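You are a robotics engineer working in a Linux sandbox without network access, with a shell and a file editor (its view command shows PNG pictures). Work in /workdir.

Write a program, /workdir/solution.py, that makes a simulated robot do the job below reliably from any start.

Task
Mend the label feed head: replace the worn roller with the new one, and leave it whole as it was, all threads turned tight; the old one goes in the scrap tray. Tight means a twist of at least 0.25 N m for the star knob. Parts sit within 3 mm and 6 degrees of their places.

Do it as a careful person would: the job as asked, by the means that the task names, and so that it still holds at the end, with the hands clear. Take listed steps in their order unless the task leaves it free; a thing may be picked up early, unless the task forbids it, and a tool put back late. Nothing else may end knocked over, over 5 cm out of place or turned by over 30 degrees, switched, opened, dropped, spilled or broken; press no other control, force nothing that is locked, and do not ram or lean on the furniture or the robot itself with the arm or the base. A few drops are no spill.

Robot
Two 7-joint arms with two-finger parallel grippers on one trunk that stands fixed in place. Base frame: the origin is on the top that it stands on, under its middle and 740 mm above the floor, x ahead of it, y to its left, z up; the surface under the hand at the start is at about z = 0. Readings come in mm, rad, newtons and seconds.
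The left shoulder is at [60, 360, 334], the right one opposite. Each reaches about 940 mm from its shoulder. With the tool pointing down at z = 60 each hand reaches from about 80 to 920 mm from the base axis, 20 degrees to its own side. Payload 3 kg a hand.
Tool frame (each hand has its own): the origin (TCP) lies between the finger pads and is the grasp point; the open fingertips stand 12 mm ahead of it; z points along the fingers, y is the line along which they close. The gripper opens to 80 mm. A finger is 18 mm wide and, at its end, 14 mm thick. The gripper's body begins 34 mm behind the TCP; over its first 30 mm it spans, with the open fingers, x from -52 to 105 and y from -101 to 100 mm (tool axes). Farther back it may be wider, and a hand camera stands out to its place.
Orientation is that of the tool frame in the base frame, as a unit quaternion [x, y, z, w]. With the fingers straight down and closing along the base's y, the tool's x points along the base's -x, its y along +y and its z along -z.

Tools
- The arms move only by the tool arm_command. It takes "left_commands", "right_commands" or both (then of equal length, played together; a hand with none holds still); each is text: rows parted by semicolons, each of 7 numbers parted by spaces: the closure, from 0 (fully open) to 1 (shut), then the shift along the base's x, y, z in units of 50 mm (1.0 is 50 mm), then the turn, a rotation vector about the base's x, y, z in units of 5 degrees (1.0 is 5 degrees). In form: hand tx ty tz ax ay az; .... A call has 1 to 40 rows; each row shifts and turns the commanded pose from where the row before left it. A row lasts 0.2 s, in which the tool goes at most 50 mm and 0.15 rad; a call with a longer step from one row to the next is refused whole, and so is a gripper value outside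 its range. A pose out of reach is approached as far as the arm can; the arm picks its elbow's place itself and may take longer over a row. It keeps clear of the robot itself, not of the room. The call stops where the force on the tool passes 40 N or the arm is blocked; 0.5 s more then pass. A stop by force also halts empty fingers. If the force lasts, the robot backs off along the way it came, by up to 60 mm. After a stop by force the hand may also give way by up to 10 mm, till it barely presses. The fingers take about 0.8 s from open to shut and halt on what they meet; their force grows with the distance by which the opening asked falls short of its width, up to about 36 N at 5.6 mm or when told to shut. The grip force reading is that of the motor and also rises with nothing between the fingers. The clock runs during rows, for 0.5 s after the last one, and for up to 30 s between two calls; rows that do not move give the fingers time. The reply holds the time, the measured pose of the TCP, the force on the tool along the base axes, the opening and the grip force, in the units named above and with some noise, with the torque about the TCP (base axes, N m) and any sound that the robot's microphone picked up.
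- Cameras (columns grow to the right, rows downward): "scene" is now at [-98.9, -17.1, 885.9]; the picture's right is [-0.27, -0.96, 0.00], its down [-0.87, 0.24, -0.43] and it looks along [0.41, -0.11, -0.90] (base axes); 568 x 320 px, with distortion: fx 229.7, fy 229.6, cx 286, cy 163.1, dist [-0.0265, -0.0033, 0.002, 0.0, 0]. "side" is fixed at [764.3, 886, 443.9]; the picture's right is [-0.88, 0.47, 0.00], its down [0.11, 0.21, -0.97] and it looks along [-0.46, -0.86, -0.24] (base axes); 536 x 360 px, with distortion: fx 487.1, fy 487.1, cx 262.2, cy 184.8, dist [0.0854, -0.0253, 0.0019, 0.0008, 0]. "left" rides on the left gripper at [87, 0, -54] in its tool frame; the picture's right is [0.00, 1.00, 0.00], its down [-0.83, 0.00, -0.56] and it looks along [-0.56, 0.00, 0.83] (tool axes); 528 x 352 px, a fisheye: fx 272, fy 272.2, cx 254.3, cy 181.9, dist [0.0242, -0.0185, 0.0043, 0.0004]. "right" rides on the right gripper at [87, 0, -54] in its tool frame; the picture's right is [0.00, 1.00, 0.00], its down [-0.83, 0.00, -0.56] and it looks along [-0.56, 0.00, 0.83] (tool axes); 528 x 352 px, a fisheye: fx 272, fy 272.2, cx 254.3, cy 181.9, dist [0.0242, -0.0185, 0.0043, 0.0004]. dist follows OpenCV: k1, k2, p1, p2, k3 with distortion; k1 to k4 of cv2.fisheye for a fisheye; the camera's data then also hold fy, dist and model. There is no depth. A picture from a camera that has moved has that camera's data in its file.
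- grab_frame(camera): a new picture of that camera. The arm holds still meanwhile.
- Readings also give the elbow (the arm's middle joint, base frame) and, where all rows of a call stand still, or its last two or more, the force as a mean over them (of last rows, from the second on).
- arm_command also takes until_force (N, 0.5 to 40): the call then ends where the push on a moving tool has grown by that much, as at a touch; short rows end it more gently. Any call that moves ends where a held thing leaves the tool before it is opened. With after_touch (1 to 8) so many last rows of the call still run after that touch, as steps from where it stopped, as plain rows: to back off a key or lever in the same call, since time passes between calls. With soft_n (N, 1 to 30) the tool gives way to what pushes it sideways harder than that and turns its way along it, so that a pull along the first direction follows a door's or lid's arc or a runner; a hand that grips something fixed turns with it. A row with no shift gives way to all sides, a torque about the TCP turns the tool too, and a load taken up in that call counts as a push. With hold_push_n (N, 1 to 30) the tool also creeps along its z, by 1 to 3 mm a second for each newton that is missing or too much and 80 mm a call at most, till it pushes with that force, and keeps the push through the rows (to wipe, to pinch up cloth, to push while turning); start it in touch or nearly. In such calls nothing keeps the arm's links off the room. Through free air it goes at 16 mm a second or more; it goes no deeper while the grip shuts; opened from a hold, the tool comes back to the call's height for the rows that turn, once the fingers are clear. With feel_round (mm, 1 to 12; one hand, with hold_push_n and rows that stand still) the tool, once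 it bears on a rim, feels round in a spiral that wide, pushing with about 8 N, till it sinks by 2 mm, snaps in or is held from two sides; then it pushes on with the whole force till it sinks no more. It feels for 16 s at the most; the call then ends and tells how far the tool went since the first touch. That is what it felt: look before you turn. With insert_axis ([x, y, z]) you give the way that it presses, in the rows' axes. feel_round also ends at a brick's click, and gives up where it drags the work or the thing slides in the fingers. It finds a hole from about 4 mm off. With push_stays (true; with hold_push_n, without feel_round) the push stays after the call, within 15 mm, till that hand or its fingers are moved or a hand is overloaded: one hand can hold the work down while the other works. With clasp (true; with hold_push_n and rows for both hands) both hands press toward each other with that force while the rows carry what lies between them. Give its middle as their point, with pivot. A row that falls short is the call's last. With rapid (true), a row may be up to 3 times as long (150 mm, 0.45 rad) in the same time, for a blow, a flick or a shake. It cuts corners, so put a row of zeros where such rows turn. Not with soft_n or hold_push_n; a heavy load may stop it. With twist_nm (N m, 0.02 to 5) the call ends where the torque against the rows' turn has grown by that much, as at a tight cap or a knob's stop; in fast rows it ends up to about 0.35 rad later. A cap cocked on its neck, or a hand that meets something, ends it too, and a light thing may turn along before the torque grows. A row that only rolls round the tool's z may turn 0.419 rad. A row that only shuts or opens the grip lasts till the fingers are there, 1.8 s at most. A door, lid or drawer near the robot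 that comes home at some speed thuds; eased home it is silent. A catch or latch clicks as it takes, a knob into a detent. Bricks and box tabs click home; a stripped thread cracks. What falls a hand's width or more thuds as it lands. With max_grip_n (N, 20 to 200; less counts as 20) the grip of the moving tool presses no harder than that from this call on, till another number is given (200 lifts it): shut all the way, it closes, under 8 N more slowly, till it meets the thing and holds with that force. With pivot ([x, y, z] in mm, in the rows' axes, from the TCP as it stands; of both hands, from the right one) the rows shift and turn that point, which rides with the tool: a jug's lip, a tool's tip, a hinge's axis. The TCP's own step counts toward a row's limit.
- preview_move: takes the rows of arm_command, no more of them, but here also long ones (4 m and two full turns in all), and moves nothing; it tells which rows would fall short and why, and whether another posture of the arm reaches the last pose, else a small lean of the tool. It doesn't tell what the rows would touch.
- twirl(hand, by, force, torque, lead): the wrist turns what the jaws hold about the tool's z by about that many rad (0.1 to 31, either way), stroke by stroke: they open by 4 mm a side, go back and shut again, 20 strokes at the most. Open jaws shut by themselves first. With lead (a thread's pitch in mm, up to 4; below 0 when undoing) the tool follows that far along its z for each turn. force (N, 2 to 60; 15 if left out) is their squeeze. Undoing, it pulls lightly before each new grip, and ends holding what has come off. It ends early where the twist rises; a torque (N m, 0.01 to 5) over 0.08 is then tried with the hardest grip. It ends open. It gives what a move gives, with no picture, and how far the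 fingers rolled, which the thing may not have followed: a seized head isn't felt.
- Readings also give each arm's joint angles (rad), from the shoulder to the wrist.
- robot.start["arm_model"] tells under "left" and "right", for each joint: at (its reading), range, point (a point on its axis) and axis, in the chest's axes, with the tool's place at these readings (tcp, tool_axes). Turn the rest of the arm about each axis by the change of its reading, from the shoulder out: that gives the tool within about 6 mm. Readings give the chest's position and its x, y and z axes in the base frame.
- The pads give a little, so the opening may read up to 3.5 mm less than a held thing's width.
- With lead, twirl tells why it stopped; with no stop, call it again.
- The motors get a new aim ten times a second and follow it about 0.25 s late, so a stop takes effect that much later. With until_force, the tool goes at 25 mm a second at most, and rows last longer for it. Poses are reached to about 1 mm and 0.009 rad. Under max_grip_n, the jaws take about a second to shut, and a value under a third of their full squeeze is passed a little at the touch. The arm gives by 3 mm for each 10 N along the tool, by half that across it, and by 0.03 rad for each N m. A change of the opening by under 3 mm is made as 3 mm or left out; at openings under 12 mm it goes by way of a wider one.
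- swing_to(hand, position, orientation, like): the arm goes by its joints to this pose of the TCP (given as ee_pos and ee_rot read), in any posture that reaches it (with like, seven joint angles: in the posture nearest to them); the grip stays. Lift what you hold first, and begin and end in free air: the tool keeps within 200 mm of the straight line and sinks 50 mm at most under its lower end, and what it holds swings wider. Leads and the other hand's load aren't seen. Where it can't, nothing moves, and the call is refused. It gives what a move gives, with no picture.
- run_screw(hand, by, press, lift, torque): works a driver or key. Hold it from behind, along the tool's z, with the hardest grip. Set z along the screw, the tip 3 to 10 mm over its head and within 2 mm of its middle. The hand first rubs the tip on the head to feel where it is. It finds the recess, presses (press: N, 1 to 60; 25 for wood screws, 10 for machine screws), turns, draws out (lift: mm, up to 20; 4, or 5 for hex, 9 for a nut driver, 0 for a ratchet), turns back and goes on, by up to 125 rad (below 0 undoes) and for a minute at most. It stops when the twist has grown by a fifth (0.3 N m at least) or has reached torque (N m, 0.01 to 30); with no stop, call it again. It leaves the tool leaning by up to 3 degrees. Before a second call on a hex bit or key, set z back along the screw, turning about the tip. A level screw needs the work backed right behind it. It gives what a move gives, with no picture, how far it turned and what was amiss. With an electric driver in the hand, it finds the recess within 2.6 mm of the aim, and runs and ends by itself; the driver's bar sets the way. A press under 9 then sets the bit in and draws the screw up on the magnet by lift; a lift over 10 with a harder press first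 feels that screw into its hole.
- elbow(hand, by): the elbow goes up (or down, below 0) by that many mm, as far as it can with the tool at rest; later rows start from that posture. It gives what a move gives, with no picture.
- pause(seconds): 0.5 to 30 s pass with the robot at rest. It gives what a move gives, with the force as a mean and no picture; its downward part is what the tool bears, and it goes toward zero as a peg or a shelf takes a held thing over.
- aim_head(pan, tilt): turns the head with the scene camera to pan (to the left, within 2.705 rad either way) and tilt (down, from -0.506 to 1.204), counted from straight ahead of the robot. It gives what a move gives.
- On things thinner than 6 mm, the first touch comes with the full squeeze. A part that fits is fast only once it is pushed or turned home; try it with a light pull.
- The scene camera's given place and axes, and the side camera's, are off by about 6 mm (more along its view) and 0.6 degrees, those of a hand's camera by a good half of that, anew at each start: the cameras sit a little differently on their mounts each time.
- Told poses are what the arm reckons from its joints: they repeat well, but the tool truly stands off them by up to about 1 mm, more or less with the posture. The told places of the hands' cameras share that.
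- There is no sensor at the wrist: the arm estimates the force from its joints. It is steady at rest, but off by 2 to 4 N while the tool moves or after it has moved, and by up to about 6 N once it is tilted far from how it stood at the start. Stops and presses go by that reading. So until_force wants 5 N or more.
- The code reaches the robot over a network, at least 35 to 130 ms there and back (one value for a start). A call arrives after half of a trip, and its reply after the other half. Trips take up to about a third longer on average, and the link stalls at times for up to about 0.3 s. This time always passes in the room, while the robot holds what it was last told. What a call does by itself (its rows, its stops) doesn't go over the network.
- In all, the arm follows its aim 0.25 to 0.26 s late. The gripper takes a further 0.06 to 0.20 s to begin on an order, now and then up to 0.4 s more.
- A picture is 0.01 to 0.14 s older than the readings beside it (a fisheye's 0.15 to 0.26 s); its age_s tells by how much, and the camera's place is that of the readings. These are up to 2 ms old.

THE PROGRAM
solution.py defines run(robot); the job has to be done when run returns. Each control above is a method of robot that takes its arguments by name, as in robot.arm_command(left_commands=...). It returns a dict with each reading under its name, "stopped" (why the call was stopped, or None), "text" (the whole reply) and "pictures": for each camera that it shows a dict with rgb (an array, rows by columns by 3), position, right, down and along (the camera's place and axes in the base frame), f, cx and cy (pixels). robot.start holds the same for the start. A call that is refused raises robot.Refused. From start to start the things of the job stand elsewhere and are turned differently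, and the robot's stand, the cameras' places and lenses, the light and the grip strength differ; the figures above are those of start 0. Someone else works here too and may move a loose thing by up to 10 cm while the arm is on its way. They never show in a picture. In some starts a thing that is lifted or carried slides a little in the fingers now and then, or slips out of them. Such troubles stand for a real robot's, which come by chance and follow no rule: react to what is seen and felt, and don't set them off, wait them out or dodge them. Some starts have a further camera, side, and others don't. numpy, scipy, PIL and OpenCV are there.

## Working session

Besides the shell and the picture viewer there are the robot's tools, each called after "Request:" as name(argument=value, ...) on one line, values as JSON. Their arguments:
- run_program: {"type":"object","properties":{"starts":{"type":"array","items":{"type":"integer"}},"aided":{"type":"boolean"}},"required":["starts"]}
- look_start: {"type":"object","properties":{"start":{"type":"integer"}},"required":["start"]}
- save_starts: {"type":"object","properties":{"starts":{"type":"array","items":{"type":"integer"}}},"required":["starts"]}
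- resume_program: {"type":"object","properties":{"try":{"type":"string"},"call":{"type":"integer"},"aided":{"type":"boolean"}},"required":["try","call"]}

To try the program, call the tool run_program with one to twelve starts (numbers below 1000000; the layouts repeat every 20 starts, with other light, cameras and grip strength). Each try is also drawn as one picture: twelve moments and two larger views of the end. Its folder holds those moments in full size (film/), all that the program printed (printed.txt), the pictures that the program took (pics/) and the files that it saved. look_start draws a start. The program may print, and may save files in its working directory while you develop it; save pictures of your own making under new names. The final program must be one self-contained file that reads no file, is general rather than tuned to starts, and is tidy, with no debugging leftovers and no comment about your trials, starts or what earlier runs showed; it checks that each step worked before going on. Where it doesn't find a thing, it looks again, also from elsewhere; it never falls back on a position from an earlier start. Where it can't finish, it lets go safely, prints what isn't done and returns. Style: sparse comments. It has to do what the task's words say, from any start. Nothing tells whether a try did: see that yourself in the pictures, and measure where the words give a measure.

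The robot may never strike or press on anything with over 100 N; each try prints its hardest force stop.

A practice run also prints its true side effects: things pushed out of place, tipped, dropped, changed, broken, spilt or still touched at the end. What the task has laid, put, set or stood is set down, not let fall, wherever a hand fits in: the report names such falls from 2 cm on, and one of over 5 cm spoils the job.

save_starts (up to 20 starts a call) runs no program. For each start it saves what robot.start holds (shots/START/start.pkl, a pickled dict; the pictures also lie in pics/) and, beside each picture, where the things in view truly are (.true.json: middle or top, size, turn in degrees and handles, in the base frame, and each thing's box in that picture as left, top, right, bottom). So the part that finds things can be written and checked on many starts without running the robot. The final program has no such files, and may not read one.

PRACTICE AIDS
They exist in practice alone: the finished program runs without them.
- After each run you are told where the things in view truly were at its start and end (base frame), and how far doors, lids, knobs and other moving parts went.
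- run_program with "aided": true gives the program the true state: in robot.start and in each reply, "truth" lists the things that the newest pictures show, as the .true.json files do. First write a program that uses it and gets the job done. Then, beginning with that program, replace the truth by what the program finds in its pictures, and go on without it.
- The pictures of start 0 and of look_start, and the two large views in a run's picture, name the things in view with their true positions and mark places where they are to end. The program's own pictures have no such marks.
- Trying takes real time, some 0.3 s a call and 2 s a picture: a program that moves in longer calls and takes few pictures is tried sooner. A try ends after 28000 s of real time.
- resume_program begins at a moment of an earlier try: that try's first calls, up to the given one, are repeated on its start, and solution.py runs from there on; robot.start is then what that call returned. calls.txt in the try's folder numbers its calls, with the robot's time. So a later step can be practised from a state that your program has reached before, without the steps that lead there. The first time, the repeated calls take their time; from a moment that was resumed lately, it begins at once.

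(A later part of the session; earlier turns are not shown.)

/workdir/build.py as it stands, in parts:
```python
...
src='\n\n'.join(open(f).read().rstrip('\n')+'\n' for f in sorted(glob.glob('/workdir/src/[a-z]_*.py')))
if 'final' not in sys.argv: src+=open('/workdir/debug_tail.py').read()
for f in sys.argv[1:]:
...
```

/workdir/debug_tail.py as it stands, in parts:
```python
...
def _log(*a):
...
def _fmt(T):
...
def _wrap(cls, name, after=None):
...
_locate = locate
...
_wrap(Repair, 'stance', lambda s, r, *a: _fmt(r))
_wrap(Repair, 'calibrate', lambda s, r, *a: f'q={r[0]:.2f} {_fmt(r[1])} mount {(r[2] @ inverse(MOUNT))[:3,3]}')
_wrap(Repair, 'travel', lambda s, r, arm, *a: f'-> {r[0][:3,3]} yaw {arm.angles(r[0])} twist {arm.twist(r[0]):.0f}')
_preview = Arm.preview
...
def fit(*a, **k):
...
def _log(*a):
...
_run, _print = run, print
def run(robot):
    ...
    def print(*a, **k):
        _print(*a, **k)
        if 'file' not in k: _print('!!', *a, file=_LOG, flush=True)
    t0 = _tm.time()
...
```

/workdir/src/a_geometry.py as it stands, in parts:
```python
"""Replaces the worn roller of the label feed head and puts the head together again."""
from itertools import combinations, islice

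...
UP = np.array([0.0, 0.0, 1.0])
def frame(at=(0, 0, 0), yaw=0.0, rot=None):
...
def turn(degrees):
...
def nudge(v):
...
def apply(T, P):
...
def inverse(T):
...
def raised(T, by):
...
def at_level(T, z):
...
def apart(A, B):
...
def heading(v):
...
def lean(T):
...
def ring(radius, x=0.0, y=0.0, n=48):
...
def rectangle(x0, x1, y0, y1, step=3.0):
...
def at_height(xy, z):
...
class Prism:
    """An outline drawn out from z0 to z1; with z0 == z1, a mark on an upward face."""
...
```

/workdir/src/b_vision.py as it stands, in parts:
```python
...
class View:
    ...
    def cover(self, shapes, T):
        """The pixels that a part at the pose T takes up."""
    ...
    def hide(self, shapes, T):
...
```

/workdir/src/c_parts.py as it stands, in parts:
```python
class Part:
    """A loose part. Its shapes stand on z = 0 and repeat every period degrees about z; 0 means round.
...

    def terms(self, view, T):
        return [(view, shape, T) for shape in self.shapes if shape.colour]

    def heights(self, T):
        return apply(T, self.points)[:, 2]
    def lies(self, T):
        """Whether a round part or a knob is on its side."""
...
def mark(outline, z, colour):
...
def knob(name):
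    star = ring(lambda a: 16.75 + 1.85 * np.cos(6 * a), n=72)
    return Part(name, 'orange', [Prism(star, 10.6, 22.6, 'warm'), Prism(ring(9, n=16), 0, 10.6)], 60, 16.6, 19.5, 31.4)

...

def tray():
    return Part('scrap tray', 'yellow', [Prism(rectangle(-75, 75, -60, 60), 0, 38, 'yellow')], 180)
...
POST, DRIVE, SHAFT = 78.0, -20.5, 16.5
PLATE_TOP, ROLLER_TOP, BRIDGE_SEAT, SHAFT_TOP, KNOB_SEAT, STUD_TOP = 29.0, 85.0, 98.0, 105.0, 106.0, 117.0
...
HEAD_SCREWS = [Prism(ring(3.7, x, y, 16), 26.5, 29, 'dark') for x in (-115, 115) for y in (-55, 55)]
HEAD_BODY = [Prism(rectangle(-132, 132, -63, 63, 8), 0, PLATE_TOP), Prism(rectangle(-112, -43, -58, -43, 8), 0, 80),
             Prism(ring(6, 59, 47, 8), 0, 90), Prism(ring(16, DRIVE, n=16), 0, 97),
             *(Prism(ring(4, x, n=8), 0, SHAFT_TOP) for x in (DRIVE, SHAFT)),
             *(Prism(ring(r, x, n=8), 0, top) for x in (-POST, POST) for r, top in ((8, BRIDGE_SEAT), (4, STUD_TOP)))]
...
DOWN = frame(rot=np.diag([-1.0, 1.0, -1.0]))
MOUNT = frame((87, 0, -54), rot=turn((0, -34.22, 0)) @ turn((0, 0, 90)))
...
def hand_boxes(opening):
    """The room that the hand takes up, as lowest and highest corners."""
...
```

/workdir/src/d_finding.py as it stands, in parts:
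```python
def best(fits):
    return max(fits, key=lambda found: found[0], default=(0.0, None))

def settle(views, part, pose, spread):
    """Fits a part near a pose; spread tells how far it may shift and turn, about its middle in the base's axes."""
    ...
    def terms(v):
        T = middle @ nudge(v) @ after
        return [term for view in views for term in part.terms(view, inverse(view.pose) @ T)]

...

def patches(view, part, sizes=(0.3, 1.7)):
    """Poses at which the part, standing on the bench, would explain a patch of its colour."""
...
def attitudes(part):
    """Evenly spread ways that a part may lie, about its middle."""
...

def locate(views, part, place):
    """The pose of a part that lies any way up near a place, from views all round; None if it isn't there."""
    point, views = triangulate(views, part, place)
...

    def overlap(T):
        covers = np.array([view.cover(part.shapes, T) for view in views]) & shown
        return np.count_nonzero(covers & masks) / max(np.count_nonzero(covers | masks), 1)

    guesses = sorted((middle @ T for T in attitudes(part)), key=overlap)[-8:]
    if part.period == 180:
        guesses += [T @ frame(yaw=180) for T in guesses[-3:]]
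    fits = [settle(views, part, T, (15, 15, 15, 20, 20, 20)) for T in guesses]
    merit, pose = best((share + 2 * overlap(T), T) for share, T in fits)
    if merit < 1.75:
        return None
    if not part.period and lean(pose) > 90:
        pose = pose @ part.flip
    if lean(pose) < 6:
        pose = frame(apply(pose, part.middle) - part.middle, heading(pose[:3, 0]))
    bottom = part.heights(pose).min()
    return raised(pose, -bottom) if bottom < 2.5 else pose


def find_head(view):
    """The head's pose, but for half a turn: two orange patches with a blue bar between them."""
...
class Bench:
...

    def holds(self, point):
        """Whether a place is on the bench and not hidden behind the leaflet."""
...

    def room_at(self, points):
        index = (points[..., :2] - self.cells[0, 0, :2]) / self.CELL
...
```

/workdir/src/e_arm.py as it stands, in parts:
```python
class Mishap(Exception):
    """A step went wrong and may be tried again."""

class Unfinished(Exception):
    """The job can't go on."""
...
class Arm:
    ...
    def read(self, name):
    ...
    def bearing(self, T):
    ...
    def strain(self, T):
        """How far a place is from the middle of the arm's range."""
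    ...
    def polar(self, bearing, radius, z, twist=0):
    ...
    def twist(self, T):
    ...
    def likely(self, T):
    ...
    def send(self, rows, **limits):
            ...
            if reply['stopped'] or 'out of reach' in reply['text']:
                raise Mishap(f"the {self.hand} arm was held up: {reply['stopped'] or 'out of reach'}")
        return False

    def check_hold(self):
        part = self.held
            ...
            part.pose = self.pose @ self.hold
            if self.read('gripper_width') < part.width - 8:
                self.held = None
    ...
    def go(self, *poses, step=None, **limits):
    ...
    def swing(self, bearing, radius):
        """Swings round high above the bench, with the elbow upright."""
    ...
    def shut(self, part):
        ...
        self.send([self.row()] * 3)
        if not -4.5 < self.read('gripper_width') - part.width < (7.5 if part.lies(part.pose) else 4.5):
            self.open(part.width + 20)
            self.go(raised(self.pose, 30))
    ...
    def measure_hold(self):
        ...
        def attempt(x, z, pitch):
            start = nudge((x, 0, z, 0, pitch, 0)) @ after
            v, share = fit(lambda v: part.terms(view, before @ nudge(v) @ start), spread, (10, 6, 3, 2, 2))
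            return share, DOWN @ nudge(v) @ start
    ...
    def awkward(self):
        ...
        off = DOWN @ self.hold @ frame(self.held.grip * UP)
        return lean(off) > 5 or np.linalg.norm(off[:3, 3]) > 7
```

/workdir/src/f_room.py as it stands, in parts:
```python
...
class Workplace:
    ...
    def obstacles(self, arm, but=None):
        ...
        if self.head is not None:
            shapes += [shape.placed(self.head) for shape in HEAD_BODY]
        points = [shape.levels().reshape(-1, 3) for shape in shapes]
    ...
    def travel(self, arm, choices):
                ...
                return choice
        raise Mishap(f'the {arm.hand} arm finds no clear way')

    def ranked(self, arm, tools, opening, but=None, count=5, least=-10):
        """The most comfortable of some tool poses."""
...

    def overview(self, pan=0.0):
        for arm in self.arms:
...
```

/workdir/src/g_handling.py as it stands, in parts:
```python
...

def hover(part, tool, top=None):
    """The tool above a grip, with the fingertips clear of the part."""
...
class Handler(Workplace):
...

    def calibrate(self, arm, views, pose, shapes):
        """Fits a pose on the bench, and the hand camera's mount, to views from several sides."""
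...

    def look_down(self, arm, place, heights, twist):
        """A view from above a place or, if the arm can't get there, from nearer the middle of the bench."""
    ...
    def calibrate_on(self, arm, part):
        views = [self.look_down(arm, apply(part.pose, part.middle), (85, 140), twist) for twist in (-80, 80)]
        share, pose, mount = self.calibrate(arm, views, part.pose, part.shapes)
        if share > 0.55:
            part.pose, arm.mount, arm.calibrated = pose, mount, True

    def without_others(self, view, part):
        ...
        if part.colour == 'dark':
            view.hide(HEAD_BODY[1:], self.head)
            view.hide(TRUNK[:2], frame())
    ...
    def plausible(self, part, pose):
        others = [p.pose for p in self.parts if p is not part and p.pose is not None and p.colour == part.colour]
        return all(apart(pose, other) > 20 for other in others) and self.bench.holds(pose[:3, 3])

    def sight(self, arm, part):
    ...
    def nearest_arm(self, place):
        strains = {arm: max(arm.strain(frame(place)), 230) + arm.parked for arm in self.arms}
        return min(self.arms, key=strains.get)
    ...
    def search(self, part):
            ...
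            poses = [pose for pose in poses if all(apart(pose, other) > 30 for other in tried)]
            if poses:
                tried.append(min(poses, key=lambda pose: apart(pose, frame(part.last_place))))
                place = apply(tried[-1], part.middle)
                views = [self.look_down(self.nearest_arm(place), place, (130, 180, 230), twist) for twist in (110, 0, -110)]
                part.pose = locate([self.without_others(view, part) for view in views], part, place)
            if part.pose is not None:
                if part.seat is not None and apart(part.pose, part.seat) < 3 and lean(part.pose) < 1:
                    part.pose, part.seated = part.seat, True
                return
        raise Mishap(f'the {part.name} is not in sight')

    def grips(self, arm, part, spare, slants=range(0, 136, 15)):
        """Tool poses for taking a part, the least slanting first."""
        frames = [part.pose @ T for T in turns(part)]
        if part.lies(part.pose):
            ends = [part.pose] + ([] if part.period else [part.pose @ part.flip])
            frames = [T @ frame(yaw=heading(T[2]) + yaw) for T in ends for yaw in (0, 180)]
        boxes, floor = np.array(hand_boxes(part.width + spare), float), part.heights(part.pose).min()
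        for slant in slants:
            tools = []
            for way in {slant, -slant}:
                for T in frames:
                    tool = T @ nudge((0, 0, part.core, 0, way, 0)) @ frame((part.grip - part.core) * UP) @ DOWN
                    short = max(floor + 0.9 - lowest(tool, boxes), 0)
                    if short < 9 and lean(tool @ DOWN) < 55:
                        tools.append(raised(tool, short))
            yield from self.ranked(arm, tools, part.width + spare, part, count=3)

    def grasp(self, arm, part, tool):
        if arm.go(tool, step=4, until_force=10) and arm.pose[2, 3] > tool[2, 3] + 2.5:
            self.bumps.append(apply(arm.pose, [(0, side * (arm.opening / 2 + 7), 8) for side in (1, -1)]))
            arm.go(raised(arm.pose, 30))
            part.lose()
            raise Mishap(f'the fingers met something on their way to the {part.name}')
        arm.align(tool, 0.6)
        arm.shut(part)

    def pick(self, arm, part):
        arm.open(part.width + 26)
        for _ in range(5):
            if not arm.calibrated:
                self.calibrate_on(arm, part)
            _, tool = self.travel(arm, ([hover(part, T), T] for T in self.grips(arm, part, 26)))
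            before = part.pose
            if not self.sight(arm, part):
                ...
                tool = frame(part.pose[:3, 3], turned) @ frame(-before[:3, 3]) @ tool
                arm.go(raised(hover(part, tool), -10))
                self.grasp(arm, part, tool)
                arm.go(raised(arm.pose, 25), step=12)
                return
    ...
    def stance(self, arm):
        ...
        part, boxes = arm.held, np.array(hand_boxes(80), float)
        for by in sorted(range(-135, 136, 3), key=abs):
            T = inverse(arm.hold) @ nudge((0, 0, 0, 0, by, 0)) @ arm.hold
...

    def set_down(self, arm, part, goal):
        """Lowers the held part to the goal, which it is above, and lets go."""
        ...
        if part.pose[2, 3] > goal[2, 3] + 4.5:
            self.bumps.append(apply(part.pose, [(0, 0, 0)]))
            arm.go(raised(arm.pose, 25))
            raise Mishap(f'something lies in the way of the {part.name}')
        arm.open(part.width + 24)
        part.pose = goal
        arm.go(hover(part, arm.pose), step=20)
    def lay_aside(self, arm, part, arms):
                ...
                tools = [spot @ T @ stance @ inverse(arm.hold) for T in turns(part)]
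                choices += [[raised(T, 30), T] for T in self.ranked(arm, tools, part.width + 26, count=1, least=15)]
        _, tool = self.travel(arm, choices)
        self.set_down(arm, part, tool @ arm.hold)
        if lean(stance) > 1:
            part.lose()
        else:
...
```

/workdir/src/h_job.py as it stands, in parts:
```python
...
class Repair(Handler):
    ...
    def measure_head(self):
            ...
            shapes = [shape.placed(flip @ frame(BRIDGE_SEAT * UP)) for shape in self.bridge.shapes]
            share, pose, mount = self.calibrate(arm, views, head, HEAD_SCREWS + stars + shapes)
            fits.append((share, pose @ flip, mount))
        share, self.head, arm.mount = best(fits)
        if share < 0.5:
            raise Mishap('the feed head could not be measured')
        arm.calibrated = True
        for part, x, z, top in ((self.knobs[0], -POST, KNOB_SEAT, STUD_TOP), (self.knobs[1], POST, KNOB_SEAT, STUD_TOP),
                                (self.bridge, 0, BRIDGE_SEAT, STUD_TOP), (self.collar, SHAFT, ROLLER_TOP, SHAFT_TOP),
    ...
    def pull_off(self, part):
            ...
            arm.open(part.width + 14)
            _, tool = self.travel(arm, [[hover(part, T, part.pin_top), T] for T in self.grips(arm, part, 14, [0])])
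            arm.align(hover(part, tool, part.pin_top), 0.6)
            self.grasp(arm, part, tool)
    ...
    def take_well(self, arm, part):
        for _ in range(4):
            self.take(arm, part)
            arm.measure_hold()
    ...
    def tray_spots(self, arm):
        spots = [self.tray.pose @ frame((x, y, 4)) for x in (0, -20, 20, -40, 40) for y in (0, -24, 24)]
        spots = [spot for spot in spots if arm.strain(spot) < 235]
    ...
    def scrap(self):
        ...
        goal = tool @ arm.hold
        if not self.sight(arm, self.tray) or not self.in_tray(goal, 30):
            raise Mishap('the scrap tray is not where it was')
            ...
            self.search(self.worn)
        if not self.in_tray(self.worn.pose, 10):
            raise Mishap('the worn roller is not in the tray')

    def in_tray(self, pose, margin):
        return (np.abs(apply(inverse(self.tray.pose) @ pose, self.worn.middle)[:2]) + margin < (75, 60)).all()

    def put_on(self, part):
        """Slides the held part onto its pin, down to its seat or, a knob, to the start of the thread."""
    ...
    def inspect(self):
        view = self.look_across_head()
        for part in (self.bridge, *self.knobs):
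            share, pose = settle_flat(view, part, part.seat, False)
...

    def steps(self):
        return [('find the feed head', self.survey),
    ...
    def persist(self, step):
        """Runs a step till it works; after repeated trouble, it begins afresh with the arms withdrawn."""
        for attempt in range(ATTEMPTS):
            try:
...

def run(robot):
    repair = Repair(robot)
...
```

```bash
cd /workdir && python - <<'EOF'
def sub(f, a, b, n=1):
    s=open(f).read(); assert s.count(a)>=1, (f,a); 
    if n==1: assert s.count(a)==1, (f,a,s.count(a))
    open(f,'w').write(s.replace(a,b))
def cut(f, a, b, new):
    s=open(f).read(); i=s.index(a); j=s.index(b,i) if b else len(s); open(f,'w').write(s[:i]+new+s[j:])

f='src/c_parts.py'
sub(f,"""    def heights(self, T):""",'''    def patch(self, view, T):
        """The pixels that show the part's own colour."""
        body = self.shapes[0]
        from_below = apply(inverse(T), view.pose[:3, 3])[2] < body.z0
        in_front = [shape for shape in self.shapes if from_below and shape.z1 <= body.z0]
        return view.cover([body], T) & (1 - view.cover(in_front, T))

    def heights(self, T):''')
sub(f,"""    return Part(name, 'orange', [Prism(star, 10.6, 22.6, 'warm'), Prism(ring(9, n=16), 0, 10.6)], 60""",
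"""    foot = mark(ring(9, n=32), 0, 'yellow').placed(frame(rot=turn((180, 0, 0))))
    return Part(name, 'orange', [Prism(star, 10.6, 22.6, 'warm'), Prism(ring(9, n=16), 0, 10.6), foot], 60""")
sub(f,"HEAD_BODY = [Prism(rectangle(-132, 132, -63, 63, 8), 0, PLATE_TOP), Prism(rectangle(-112, -43, -58, -43, 8), 0, 80),\n             Prism(ring(6, 59, 47, 8), 0, 90), Prism(ring(16, DRIVE, n=16), 0, 97),",
"HEAD_BASE = [Prism(rectangle(-132, 132, -63, 63, 8), 0, PLATE_TOP), Prism(rectangle(-152, 152, -11, 11, 8), 0, 10)]\nHEAD_BODY = [Prism(rectangle(-112, -43, -58, -43, 8), 0, 80), Prism(ring(6, 59, 47, 8), 0, 90), Prism(ring(16, DRIVE, n=16), 0, 97),")
cut(f,"    def terms(self","    def patch(","")

f='src/d_finding.py'
cut(f,"def settle(","def patches(",'''def settle(views, shapes, pose, middle, spread, reaches=(12, 7, 4, 2, 2)):
    """Fits shapes near a pose; spread tells how far they may shift and turn, about middle in the base's axes.

    Six more numbers in spread let the camera sit a little off; that correction is returned last.
    """
    middle = frame(apply(pose, middle))
    after = inverse(middle) @ pose

    def placed(v):
        return middle @ nudge(v) @ after, nudge(v[6:]) if len(v) > 6 else np.eye(4)

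    def terms(v):
        T, correction = placed(v)
        return [(view, shape, inverse(view.pose @ correction) @ T) for view in views for shape in shapes if shape.colour]

    v, share = fit(terms, spread, reaches)
    return share, *placed(v)


def settle_flat(view, part, pose, height_known):
    spread = (15, 15, 0.1 if height_known else 3, 0.01, 0.01, 15 if part.period or part.lies(pose) else 0.01)
    return best(settle([view], part.shapes, pose @ frame(yaw=yaw), part.middle, spread)[:2]
                for yaw in ((0, 20, -20) if part.period else (0,)))


''')
sub(f,"def best(fits):","MOUNT_SPREAD = (3, 3, 3, 0.4, 0.4, 0.4)\n\n\ndef best(fits):")
sub(f,"def locate(views, part, place):","def locate(views, part, place, calibrated):")
cut(f,"    def overlap(T):","def find_head(",'''    def overlap(T):
        covers = np.array([part.patch(view, T) for view in views]) & shown
        return np.count_nonzero(covers & masks) / max(np.count_nonzero(covers | masks), 1)

    guesses = sorted((middle @ T for T in attitudes(part)), key=overlap)[-5:]
    guesses += [T @ (frame(yaw=180) if part.period == 180 else part.flip) for T in guesses]
    spread = (15, 15, 15, 20, 20, 20) + (() if calibrated else MOUNT_SPREAD)
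    fits = [settle(views, part.shapes, T, part.middle, spread, (max(size / 3, 12), 14, 8, 5, 3, 2, 2)) for T in guesses]
    merit, pose = best((share + 2 * overlap(T), T) for share, T, _ in fits)
    if merit < 1.6:
        return None
    if not part.period and lean(pose) > 90:
        pose = pose @ part.flip
    return frame(apply(pose, part.middle) - part.middle, heading(pose[:3, 0])) if lean(pose) < 3.5 else pose


''')
cut(f,"    def holds(","    def room_at(",'''    def behind_leaflet(self, point):
        return np.linalg.norm(self.leaning[:, :2] - point[:2] + (25, 0), axis=1).min(initial=99) < 9 and \\
            np.linalg.norm(self.leaning[:, :2] - point[:2], axis=1).min() < 9

''')
cut(f,"    def behind_leaflet(","    def room_at(",'''    def behind_leaflet(self, point):
        return all(np.linalg.norm(self.leaning[:, :2] - point[:2] + (x, 0), axis=1).min(initial=99) < 9 for x in (0, 20))

''')

f='src/e_arm.py'
sub(f,'''class Unfinished(''','''class Blocked(Mishap):
    """An arm could not get where it was to go."""


class Unfinished(''')
sub(f,'raise Mishap(f"the {self.hand} arm was held up','raise Blocked(f"the {self.hand} arm was held up')
sub(f,"            if self.read('gripper_width') < part.width - 8:","            if self.empty(part):")
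sub(f,"    def check_hold(self):","""    def empty(self, part):
        return self.read('gripper_width') < max(0.4 * part.width, 9)

    def check_hold(self):""")
sub(f,"""        if not -4.5 < self.read('gripper_width') - part.width < (7.5 if part.lies(part.pose) else 4.5):
""","""        if self.empty(part):
""")
sub(f,"for term in","for term in",0) if False else None
sub(f,"""            v, share = fit(lambda v: part.terms(view, before @ nudge(v) @ start), spread, (10, 6, 3, 2, 2))""",
"""            v, share = fit(lambda v: [(view, shape, before @ nudge(v) @ start) for shape in part.shapes if shape.colour], spread)""")
sub(f,"        return lean(off) > 5 or np.linalg.norm(off[:3, 3]) > 7","        return lean(off) > 5 or np.linalg.norm(off[:3, 3]) > 7 or abs(self.read('gripper_width') - self.held.width) > 4.5")

f='src/f_room.py'
sub(f,"for shape in HEAD_BODY]","for shape in HEAD_BASE + HEAD_BODY]")
sub(f,"raise Mishap(f'the {arm.hand} arm finds no clear way')","raise Blocked(f'the {arm.hand} arm finds no clear way')")
cut(f,"    def ranked(","    def overview(",'''    def ranked(self, arm, tools, opening, but=None, count=5, room=-5):
        """The most comfortable of some tool poses."""
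        points, boxes = self.obstacles(arm, but), np.array(hand_boxes(opening), float)
        rated = [(gap(points, T, boxes), T) for T in tools if arm.likely(T) and lowest(T, boxes) > -0.5]
        rated.sort(key=lambda item: 0.04 * abs(arm.twist(item[1])) - min(item[0], 25))
        return [T for clearance, T in rated if clearance > room][:count]

    def bump(self, points):
        """Notes that something was felt at these points."""
        self.bumps += [point + at_height(ring(8, n=8), 0) for point in points]

    def park(self, arm):
        """Points the arm out to its side, where it leaves the most room for the other one."""
        if not arm.parked:
            bearings = (np.clip(arm.side * arm.bearing(arm.pose), -20, 60), 20, 45)
            try:
                self.travel(arm, [[arm.polar(arm.side * bearing, 430, Arm.HIGH)] for bearing in bearings])
            except Blocked:
                arm.go(at_level(arm.pose, min(arm.pose[2, 3] + 80, Arm.HIGH)), until_force=15)
                raise
            arm.swing(90 * arm.side, 490)
            arm.parked = True

''')

f='src/g_handling.py'
cut(f,"    def calibrate(self","    def look_down(","")
sub(f,"""        share, pose, mount = self.calibrate(arm, views, part.pose, part.shapes)
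        if share > 0.55:
            part.pose, arm.mount, arm.calibrated = pose, mount, True
""","""        share, pose, correction = calibrate(views, part.shapes, part.pose)
        if share > 0.55:
            part.pose, arm.mount, arm.calibrated = pose, arm.mount @ correction, True
""")
sub('src/d_finding.py',"def patches(",'''def calibrate(views, shapes, pose):
    """Fits a pose on the bench, and the hand camera's place on its mount, to views from several sides."""
    return settle(views, shapes, pose, np.zeros(3), (10, 10, 0.01, 0.01, 0.01, 4, *MOUNT_SPREAD), (16, 10, 6, 3, 2, 2))


def patches(''')
sub(f,"HEAD_BODY[1:]","HEAD_BODY")
sub(f,"""        return all(apart(pose, other) > 20 for other in others) and self.bench.holds(pose[:3, 3])
""","""        return (all(apart(pose, other) > 20 for other in others) and apart(pose, self.head) < 600
                and min(arm.strain(pose) for arm in self.arms) < 290 and not self.bench.behind_leaflet(pose[:3, 3]))

    def in_tray(self, point, margin):
        return self.tray.pose is not None and all(np.abs(apply(inverse(self.tray.pose), point)[:2]) + margin < (75, 60))

    def grounded(self, part, pose):
        \"\"\"The pose on the bench, the tray's floor or the head's plate, if that is what the part lies on.\"\"\"
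        middle = apply(pose, part.middle)
        on_plate = all(np.abs(apply(inverse(self.head), middle)[:2]) < (125, 65))
        floor = PLATE_TOP if on_plate else TRAY_FLOOR if self.in_tray(middle, 0) else 0
        above = part.heights(pose).min() - floor
        return raised(pose, -above) if above < 4.5 else pose
""")
sub('src/c_parts.py',"def tray():","TRAY_FLOOR = 4.0\n\n\ndef tray():")
sub(f,"max(arm.strain(frame(place)), 230) + arm.parked for arm","max(arm.strain(frame(place)), 230) + arm.parked - 40 * arm.calibrated for arm")
cut(f,"            if poses:\n                tried.append","    def grasp(",'''            if poses:
                tried.append(min(poses, key=lambda pose: apart(pose, frame(part.last_place))))
                if self.examine(part, apply(tried[-1], part.middle)):
                    return
        raise Mishap(f'the {part.name} is not in sight')

    def examine(self, part, place):
        arm = self.nearest_arm(place)
        try:
            views = [self.look_down(arm, place, (130, 180, 230), twist) for twist in (110, 0, -110)]
        except Blocked:
            return False
        pose = locate([self.without_others(view, part) for view in views], part, place, arm.calibrated)
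        if pose is not None:
            part.seated = part.seat is not None and apart(pose, part.seat) < 3 and lean(pose) < 1
            part.pose = part.seat if part.seated else self.grounded(part, pose)
        return pose is not None

    def grips(self, arm, part, frames, slants):
        """Tool poses for taking a part, the least slanting first."""
        boxes, floor = np.array(hand_boxes(arm.opening), float), part.heights(part.pose).min()
        for slant in slants:
            tools = []
            for T, way in product(frames, {slant, -slant}):
                tool = T @ nudge((0, 0, 0, 0, way, 0)) @ frame((part.grip - part.core) * UP) @ DOWN
                short = max(floor + 0.9 - lowest(tool, boxes), 0)
                if short < 9 and lean(tool @ DOWN) < 55:
                    tools.append(raised(tool, short))
            yield from self.ranked(arm, tools, arm.opening, part, count=3, room=-5 if part.seated else 1.5)

    def approach(self, arm, part):
        """Brings the open hand above a part and returns the grip: the usual one if there is room, else any."""
        widest = part.width if part.period == 180 else 2 * np.linalg.norm(part.points - part.middle, axis=1).max()
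        for opening, frames, slants in ((part.width + 26, grip_frames(part), [0]),
                                        (part.width + 14, grip_frames(part), range(0, 136, 15)),
                                        (widest + 10, makeshift_frames(part), range(0, 46, 15))):
            arm.open(opening)
            try:
                return self.travel(arm, ([hover(part, T), T] for T in self.grips(arm, part, frames, slants)))[1]
            except Blocked:
                continue
        raise Blocked(f'the {arm.hand} hand can not get at the {part.name}')

''')
sub(f,"""def hover(""",'''def grip_frames(part):
    """Frames at a part's core, with y along a line for the fingers to close on and z toward its top."""
    frames = [part.pose @ T for T in turns(part)]
    if part.lies(part.pose):
        ends = [part.pose] + ([] if part.period else [part.pose @ part.flip])
        frames = [T @ frame(yaw=heading(T[2]) + yaw) for T in ends for yaw in (0, 180)]
    return [T @ frame(part.core * UP) for T in frames]


def makeshift_frames(part):
    """Frames for grips that only serve to get a part out of a tight place."""
    if part.period == 180:
        return [T @ frame((x, 0, 0)) for T in grip_frames(part) for x in (-85, -65, -40, 40, 65, 85)]
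    return [frame(apply(part.pose, part.core * UP), yaw) for yaw in range(0, 360, 15)]


def hover(''')
sub('src/a_geometry.py','combinations, islice','combinations, islice, product')
sub(f,"self.bumps.append(apply(arm.pose, [(0, side * (arm.opening / 2 + 7), 8) for side in (1, -1)]))","self.bump(apply(arm.pose, [(0, side * (arm.opening / 2 + 12), 10) for side in (1, -1)]))")
sub(f,"self.bumps.append(apply(part.pose, [(0, 0, 0)]))","self.bump([part.pose[:3, 3]])")
sub(f,"""        arm.open(part.width + 26)
        for _ in range(5):""","""        for _ in range(5):""")
sub(f,"            _, tool = self.travel(arm, ([hover(part, T), T] for T in self.grips(arm, part, 26)))\n","            tool = self.approach(arm, part)\n")
sub(f,"                arm.go(raised(hover(part, tool), -10))\n                self.grasp(arm, part, tool)\n                arm.go(raised(arm.pose, 25), step=12)","                arm.go(raised(hover(part, tool), -8))\n                self.grasp(arm, part, tool)\n                arm.go(raised(arm.pose, 25), step=12)")
cut(f,"        for by in sorted(range(-135","    def set_down(",'''        options = []
        for slant in range(-60, 61):
            T = nudge((0, 0, 0, 0, slant, 0)) @ DOWN @ arm.hold
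            T = frame(yaw=-heading(T[:3, 0])) @ T
            T = frame((*-apply(T, part.middle)[:2], -part.heights(T).min())) @ T
            short = max(min(abs(slant) / 5, 4) - lowest(T @ inverse(arm.hold), boxes), 0)
            if short < 8:
                options.append((-lean(T) - 0.2 * abs(slant) - 0.3 * short, raised(T, short)))
        if not options:
            raise Mishap(f'the {part.name} can not be set down as it is held')
        return best(options)[1]

''')
sub(f,"count=1, least=15)]","count=1, room=15)]")
sub(f,"        if lean(stance) > 1:\n","        if lean(stance) > 6:\n")
sub(f,"        arm.open(part.width + 24)\n","        arm.open(max(part.width, arm.read('gripper_width')) + 22)\n")

f='src/h_job.py'
sub(f,"""            share, pose, mount = self.calibrate(arm, views, head, HEAD_SCREWS + stars + shapes)
            fits.append((share, pose @ flip, mount))
        share, self.head, arm.mount = best(fits)
        if share < 0.5:
            raise Mishap('the feed head could not be measured')
        arm.calibrated = True
""","""            share, pose, correction = calibrate(views, HEAD_SCREWS + stars + shapes, head)
            fits.append((share, pose @ flip, correction))
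        share, head, correction = best(fits)
        if share < 0.5:
            raise Mishap('the feed head could not be measured')
        self.head, arm.mount, arm.calibrated = head, arm.mount @ correction, True
""")
sub(f,"            _, tool = self.travel(arm, [[hover(part, T, part.pin_top), T] for T in self.grips(arm, part, 14, [0])])\n",
"            tools = self.grips(arm, part, grip_frames(part), [0])\n            _, tool = self.travel(arm, [[hover(part, T, part.pin_top), T] for T in tools])\n")
cut(f,"    def in_tray(","    def put_on(","")
sub(f,"not self.in_tray(goal, 30)","not self.in_tray(goal[:3, 3], 30)")
sub(f,"self.in_tray(self.worn.pose, 10)","self.in_tray(apply(self.worn.pose, self.worn.middle), 10)")
sub(f,"frame((x, y, 4))","frame((x, y, TRAY_FLOOR))")
sub(f,"        for _ in range(4):\n            self.take(arm, part)","        for _ in range(6):\n            self.take(arm, part)")
cut(f,"        for part in (self.bridge, *self.knobs):","    def steps(",'''        for part in (*self.knobs, self.bridge):
            share, pose = settle_flat(view, part, part.seat, part is self.bridge)
            if share < 0.45 or np.linalg.norm(pose[:3, 3] - part.seat[:3, 3]) > 3:
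                raise Unfinished(f'the {part.name} does not look seated')
            view.hide(part.shapes, pose)

''')
cut(f,"        for attempt in range(ATTEMPTS):","def run(robot)",'''        afresh = False
        for attempt in range(1, ATTEMPTS + 1):
            try:
                if afresh:
                    self.withdraw()
                return step()
            except (Mishap, self.link.robot.Refused) as mishap:
                print(f'Trying again: {mishap}.')
                afresh = attempt % 3 == 0 or isinstance(mishap, Blocked) and not any(arm.held for arm in self.arms)
        raise Unfinished('it went wrong too often')


''')
f='debug_tail.py'
sub(f,"def locate(views, part, place):\n    r = _locate(views, part, place)","def locate(views, part, place, c):\n    r = _locate(views, part, place, c)")
cut(f,"_wrap(Repair, 'calibrate'","_wrap(Repair, 'travel'","""_calibrate = calibrate
def calibrate(*a):
    r = _calibrate(*a); _log(f'    calibrate q={r[0]:.2f} {_fmt(r[1])} mount {r[2][:3,3]}'); return r
""")
sub(f,"""        _print(*a, **k)
        if 'file' not in k: _print('!!', *a, file=_LOG, flush=True)""","""        if 'file' in k or not str(a[0]).startswith('Trying'): _print(*[str(x)[:1500 if 'file' in k or 'Error' in str(x) else 110] for x in a], **k)
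        if 'file' not in k: _print('!!', *a, file=_LOG, flush=True)""")
EOF
python build.py tmp/drops.py
cat > tmp/l3.py <<'EOF'
exec(open('/workdir/tmp/mock.py').read())
exec(open('/workdir/tmp/k1.py').read().split("if __name__")[0].split('\n',2)[2])
import time,re
from multiprocessing import Pool
cases=[]
for run in sorted(glob.glob(f'runs/{sys.argv[1]}_start*')):
    seen=set()
    for l in open(run+'/log.txt'):
        m=re.match(r'    locate (.*) v(\d+) near \[(.*?)\] -> (.*) \| true (.*?) err',l)
        if m and (m[1],m[5],m[4]=='None') not in seen:
            seen.add((m[1],m[5],m[4]=='None')); cases.append((run[5:],m[1],int(m[2]),np.array(m[3].split(),float),m[5]))
def one(c):
    run,name,n,place,true=c
    job,d=rebuild(run,n); part=next(p for p in job.parts if p.name==name)
    views=[vw(f'runs/{run}/v{k:03d}.pkl') for k in (n-2,n-1,n)]
    cal=not np.allclose(d['mount'],MOUNT)
    global best
    _b=best; got=[]
    def best(f):
        r=_b(f); got.append(r[0]); return r
    t=time.time(); T=locate([job.without_others(v,part) for v in views],part,place,cal); best=_b
    if T is not None: T=job.grounded(part,T)
    return f"{run[-2:]} v{n} {name[:8]} cal={int(cal)} m={got[-1] if got else 0:.2f} {None if T is None else (apply(T,part.middle).round(1).tolist(),round(lean(T)))} true {true} {time.time()-t:.1f}s"
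with Pool(4) as p:
    for r in p.map(one,cases): print(r)
EOF
OMP_NUM_THREADS=1 python tmp/l3.py 016
```

```text
1520 lines
41 v11 first st cal=1 m=2.83 ([419.2, -118.4, 11.3], 0) true [419.0, -118.0, 12.0] y-150.0 l0 8.5s
41 v24 bridge cal=1 m=2.66 ([361.1, -118.0, 4.0], 0) true [361.0, -118.0, 4.0] y-87.0 l180 12.1s
42 v11 first st cal=0 m=2.72 ([156.5, 324.8, 14.0], 53) true [156.0, 324.0, 14.0] y-133.0 l54 9.2s
44 v21 collar cal=1 m=2.64 ([280.1, -45.0, 6.0], 0) true [280.0, -45.0, 6.0] y-102.0 l0 3.0s
45 v18 bridge cal=1 m=2.71 ([408.2, -113.9, 4.0], 0) true [409.0, -114.0, 4.0] y-98.0 l0 10.9s
47 v15 second s cal=1 m=2.89 ([180.1, -40.5, 11.3], 0) true [180.0, -40.0, 12.0] y-149.0 l0 8.3s
47 v30 worn rol cal=1 m=2.37 ([333.1, -46.3, 57.0], 0) true [333.0, -46.0, 54.0] y-131.0 l0 6.0s
47 v42 new roll cal=0 m=2.52 ([353.7, 394.7, 20.2], 90) true [354.0, 395.0, 20.0] y-141.0 l90 7.1s
48 v11 first st cal=1 m=2.55 ([406.9, 156.4, 16.7], 90) true [407.0, 156.0, 16.0] y49.0 l90 8.8s
48 v18 first st cal=0 m=1.98 ([42.8, -245.9, 11.3], 0) true [43.0, -246.0, 12.0] y-98.0 l180 9.4s
49 v15 second s cal=1 m=2.63 ([378.4, -232.9, 16.7], 90) true [378.0, -233.0, 16.0] y88.0 l90 8.8s
49 v22 second s cal=1 m=2.54 ([440.8, -299.3, 11.4], 180) true [441.0, -299.0, 12.0] y89.0 l180 8.1s
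49 v27 bridge cal=1 m=2.55 ([309.7, -74.7, 39.6], 6) true [310.0, -74.0, 40.0] y-67.0 l6 11.6s
49 v32 bridge cal=1 m=2.55 ([309.8, -74.5, 39.6], 6) true [310.0, -74.0, 40.0] y-67.0 l6 10.7s
51 v15 second s cal=1 m=2.45 ([288.1, -194.8, 40.3], 180) true [288.0, -195.0, 38.0] y-70.0 l180 5.1s
56 v11 first st cal=0 m=1.94 ([128.0, 209.6, 11.3], 0) true [129.0, 209.0, 12.0] y-42.0 l180 8.8s
57 v11 first st cal=1 m=2.55 ([397.4, 158.8, 11.4], 180) true [398.0, 159.0, 12.0] y-37.0 l180 8.1s
57 v21 first st cal=0 m=1.95 ([398.4, 158.8, 11.3], 0) true [398.0, 159.0, 12.0] y-37.0 l180 5.8s
58 v24 worn rol cal=1 m=0.90 None true [390.0, 32.0, 28.0] y-100.0 l0 3.5s
58 v28 worn rol cal=1 m=2.08 ([389.6, 32.1, 28.0], 0) true [390.0, 32.0, 28.0] y-100.0 l0 5.4s
58 v40 new roll cal=1 m=2.57 ([162.6, 212.6, 28.0], 0) true [163.0, 212.0, 28.0] y36.0 l180 4.8s
58 v49 collar cal=1 m=2.86 ([450.6, 233.2, 6.0], 0) true [451.0, 233.0, 6.0] y-100.0 l180 2.4s
```

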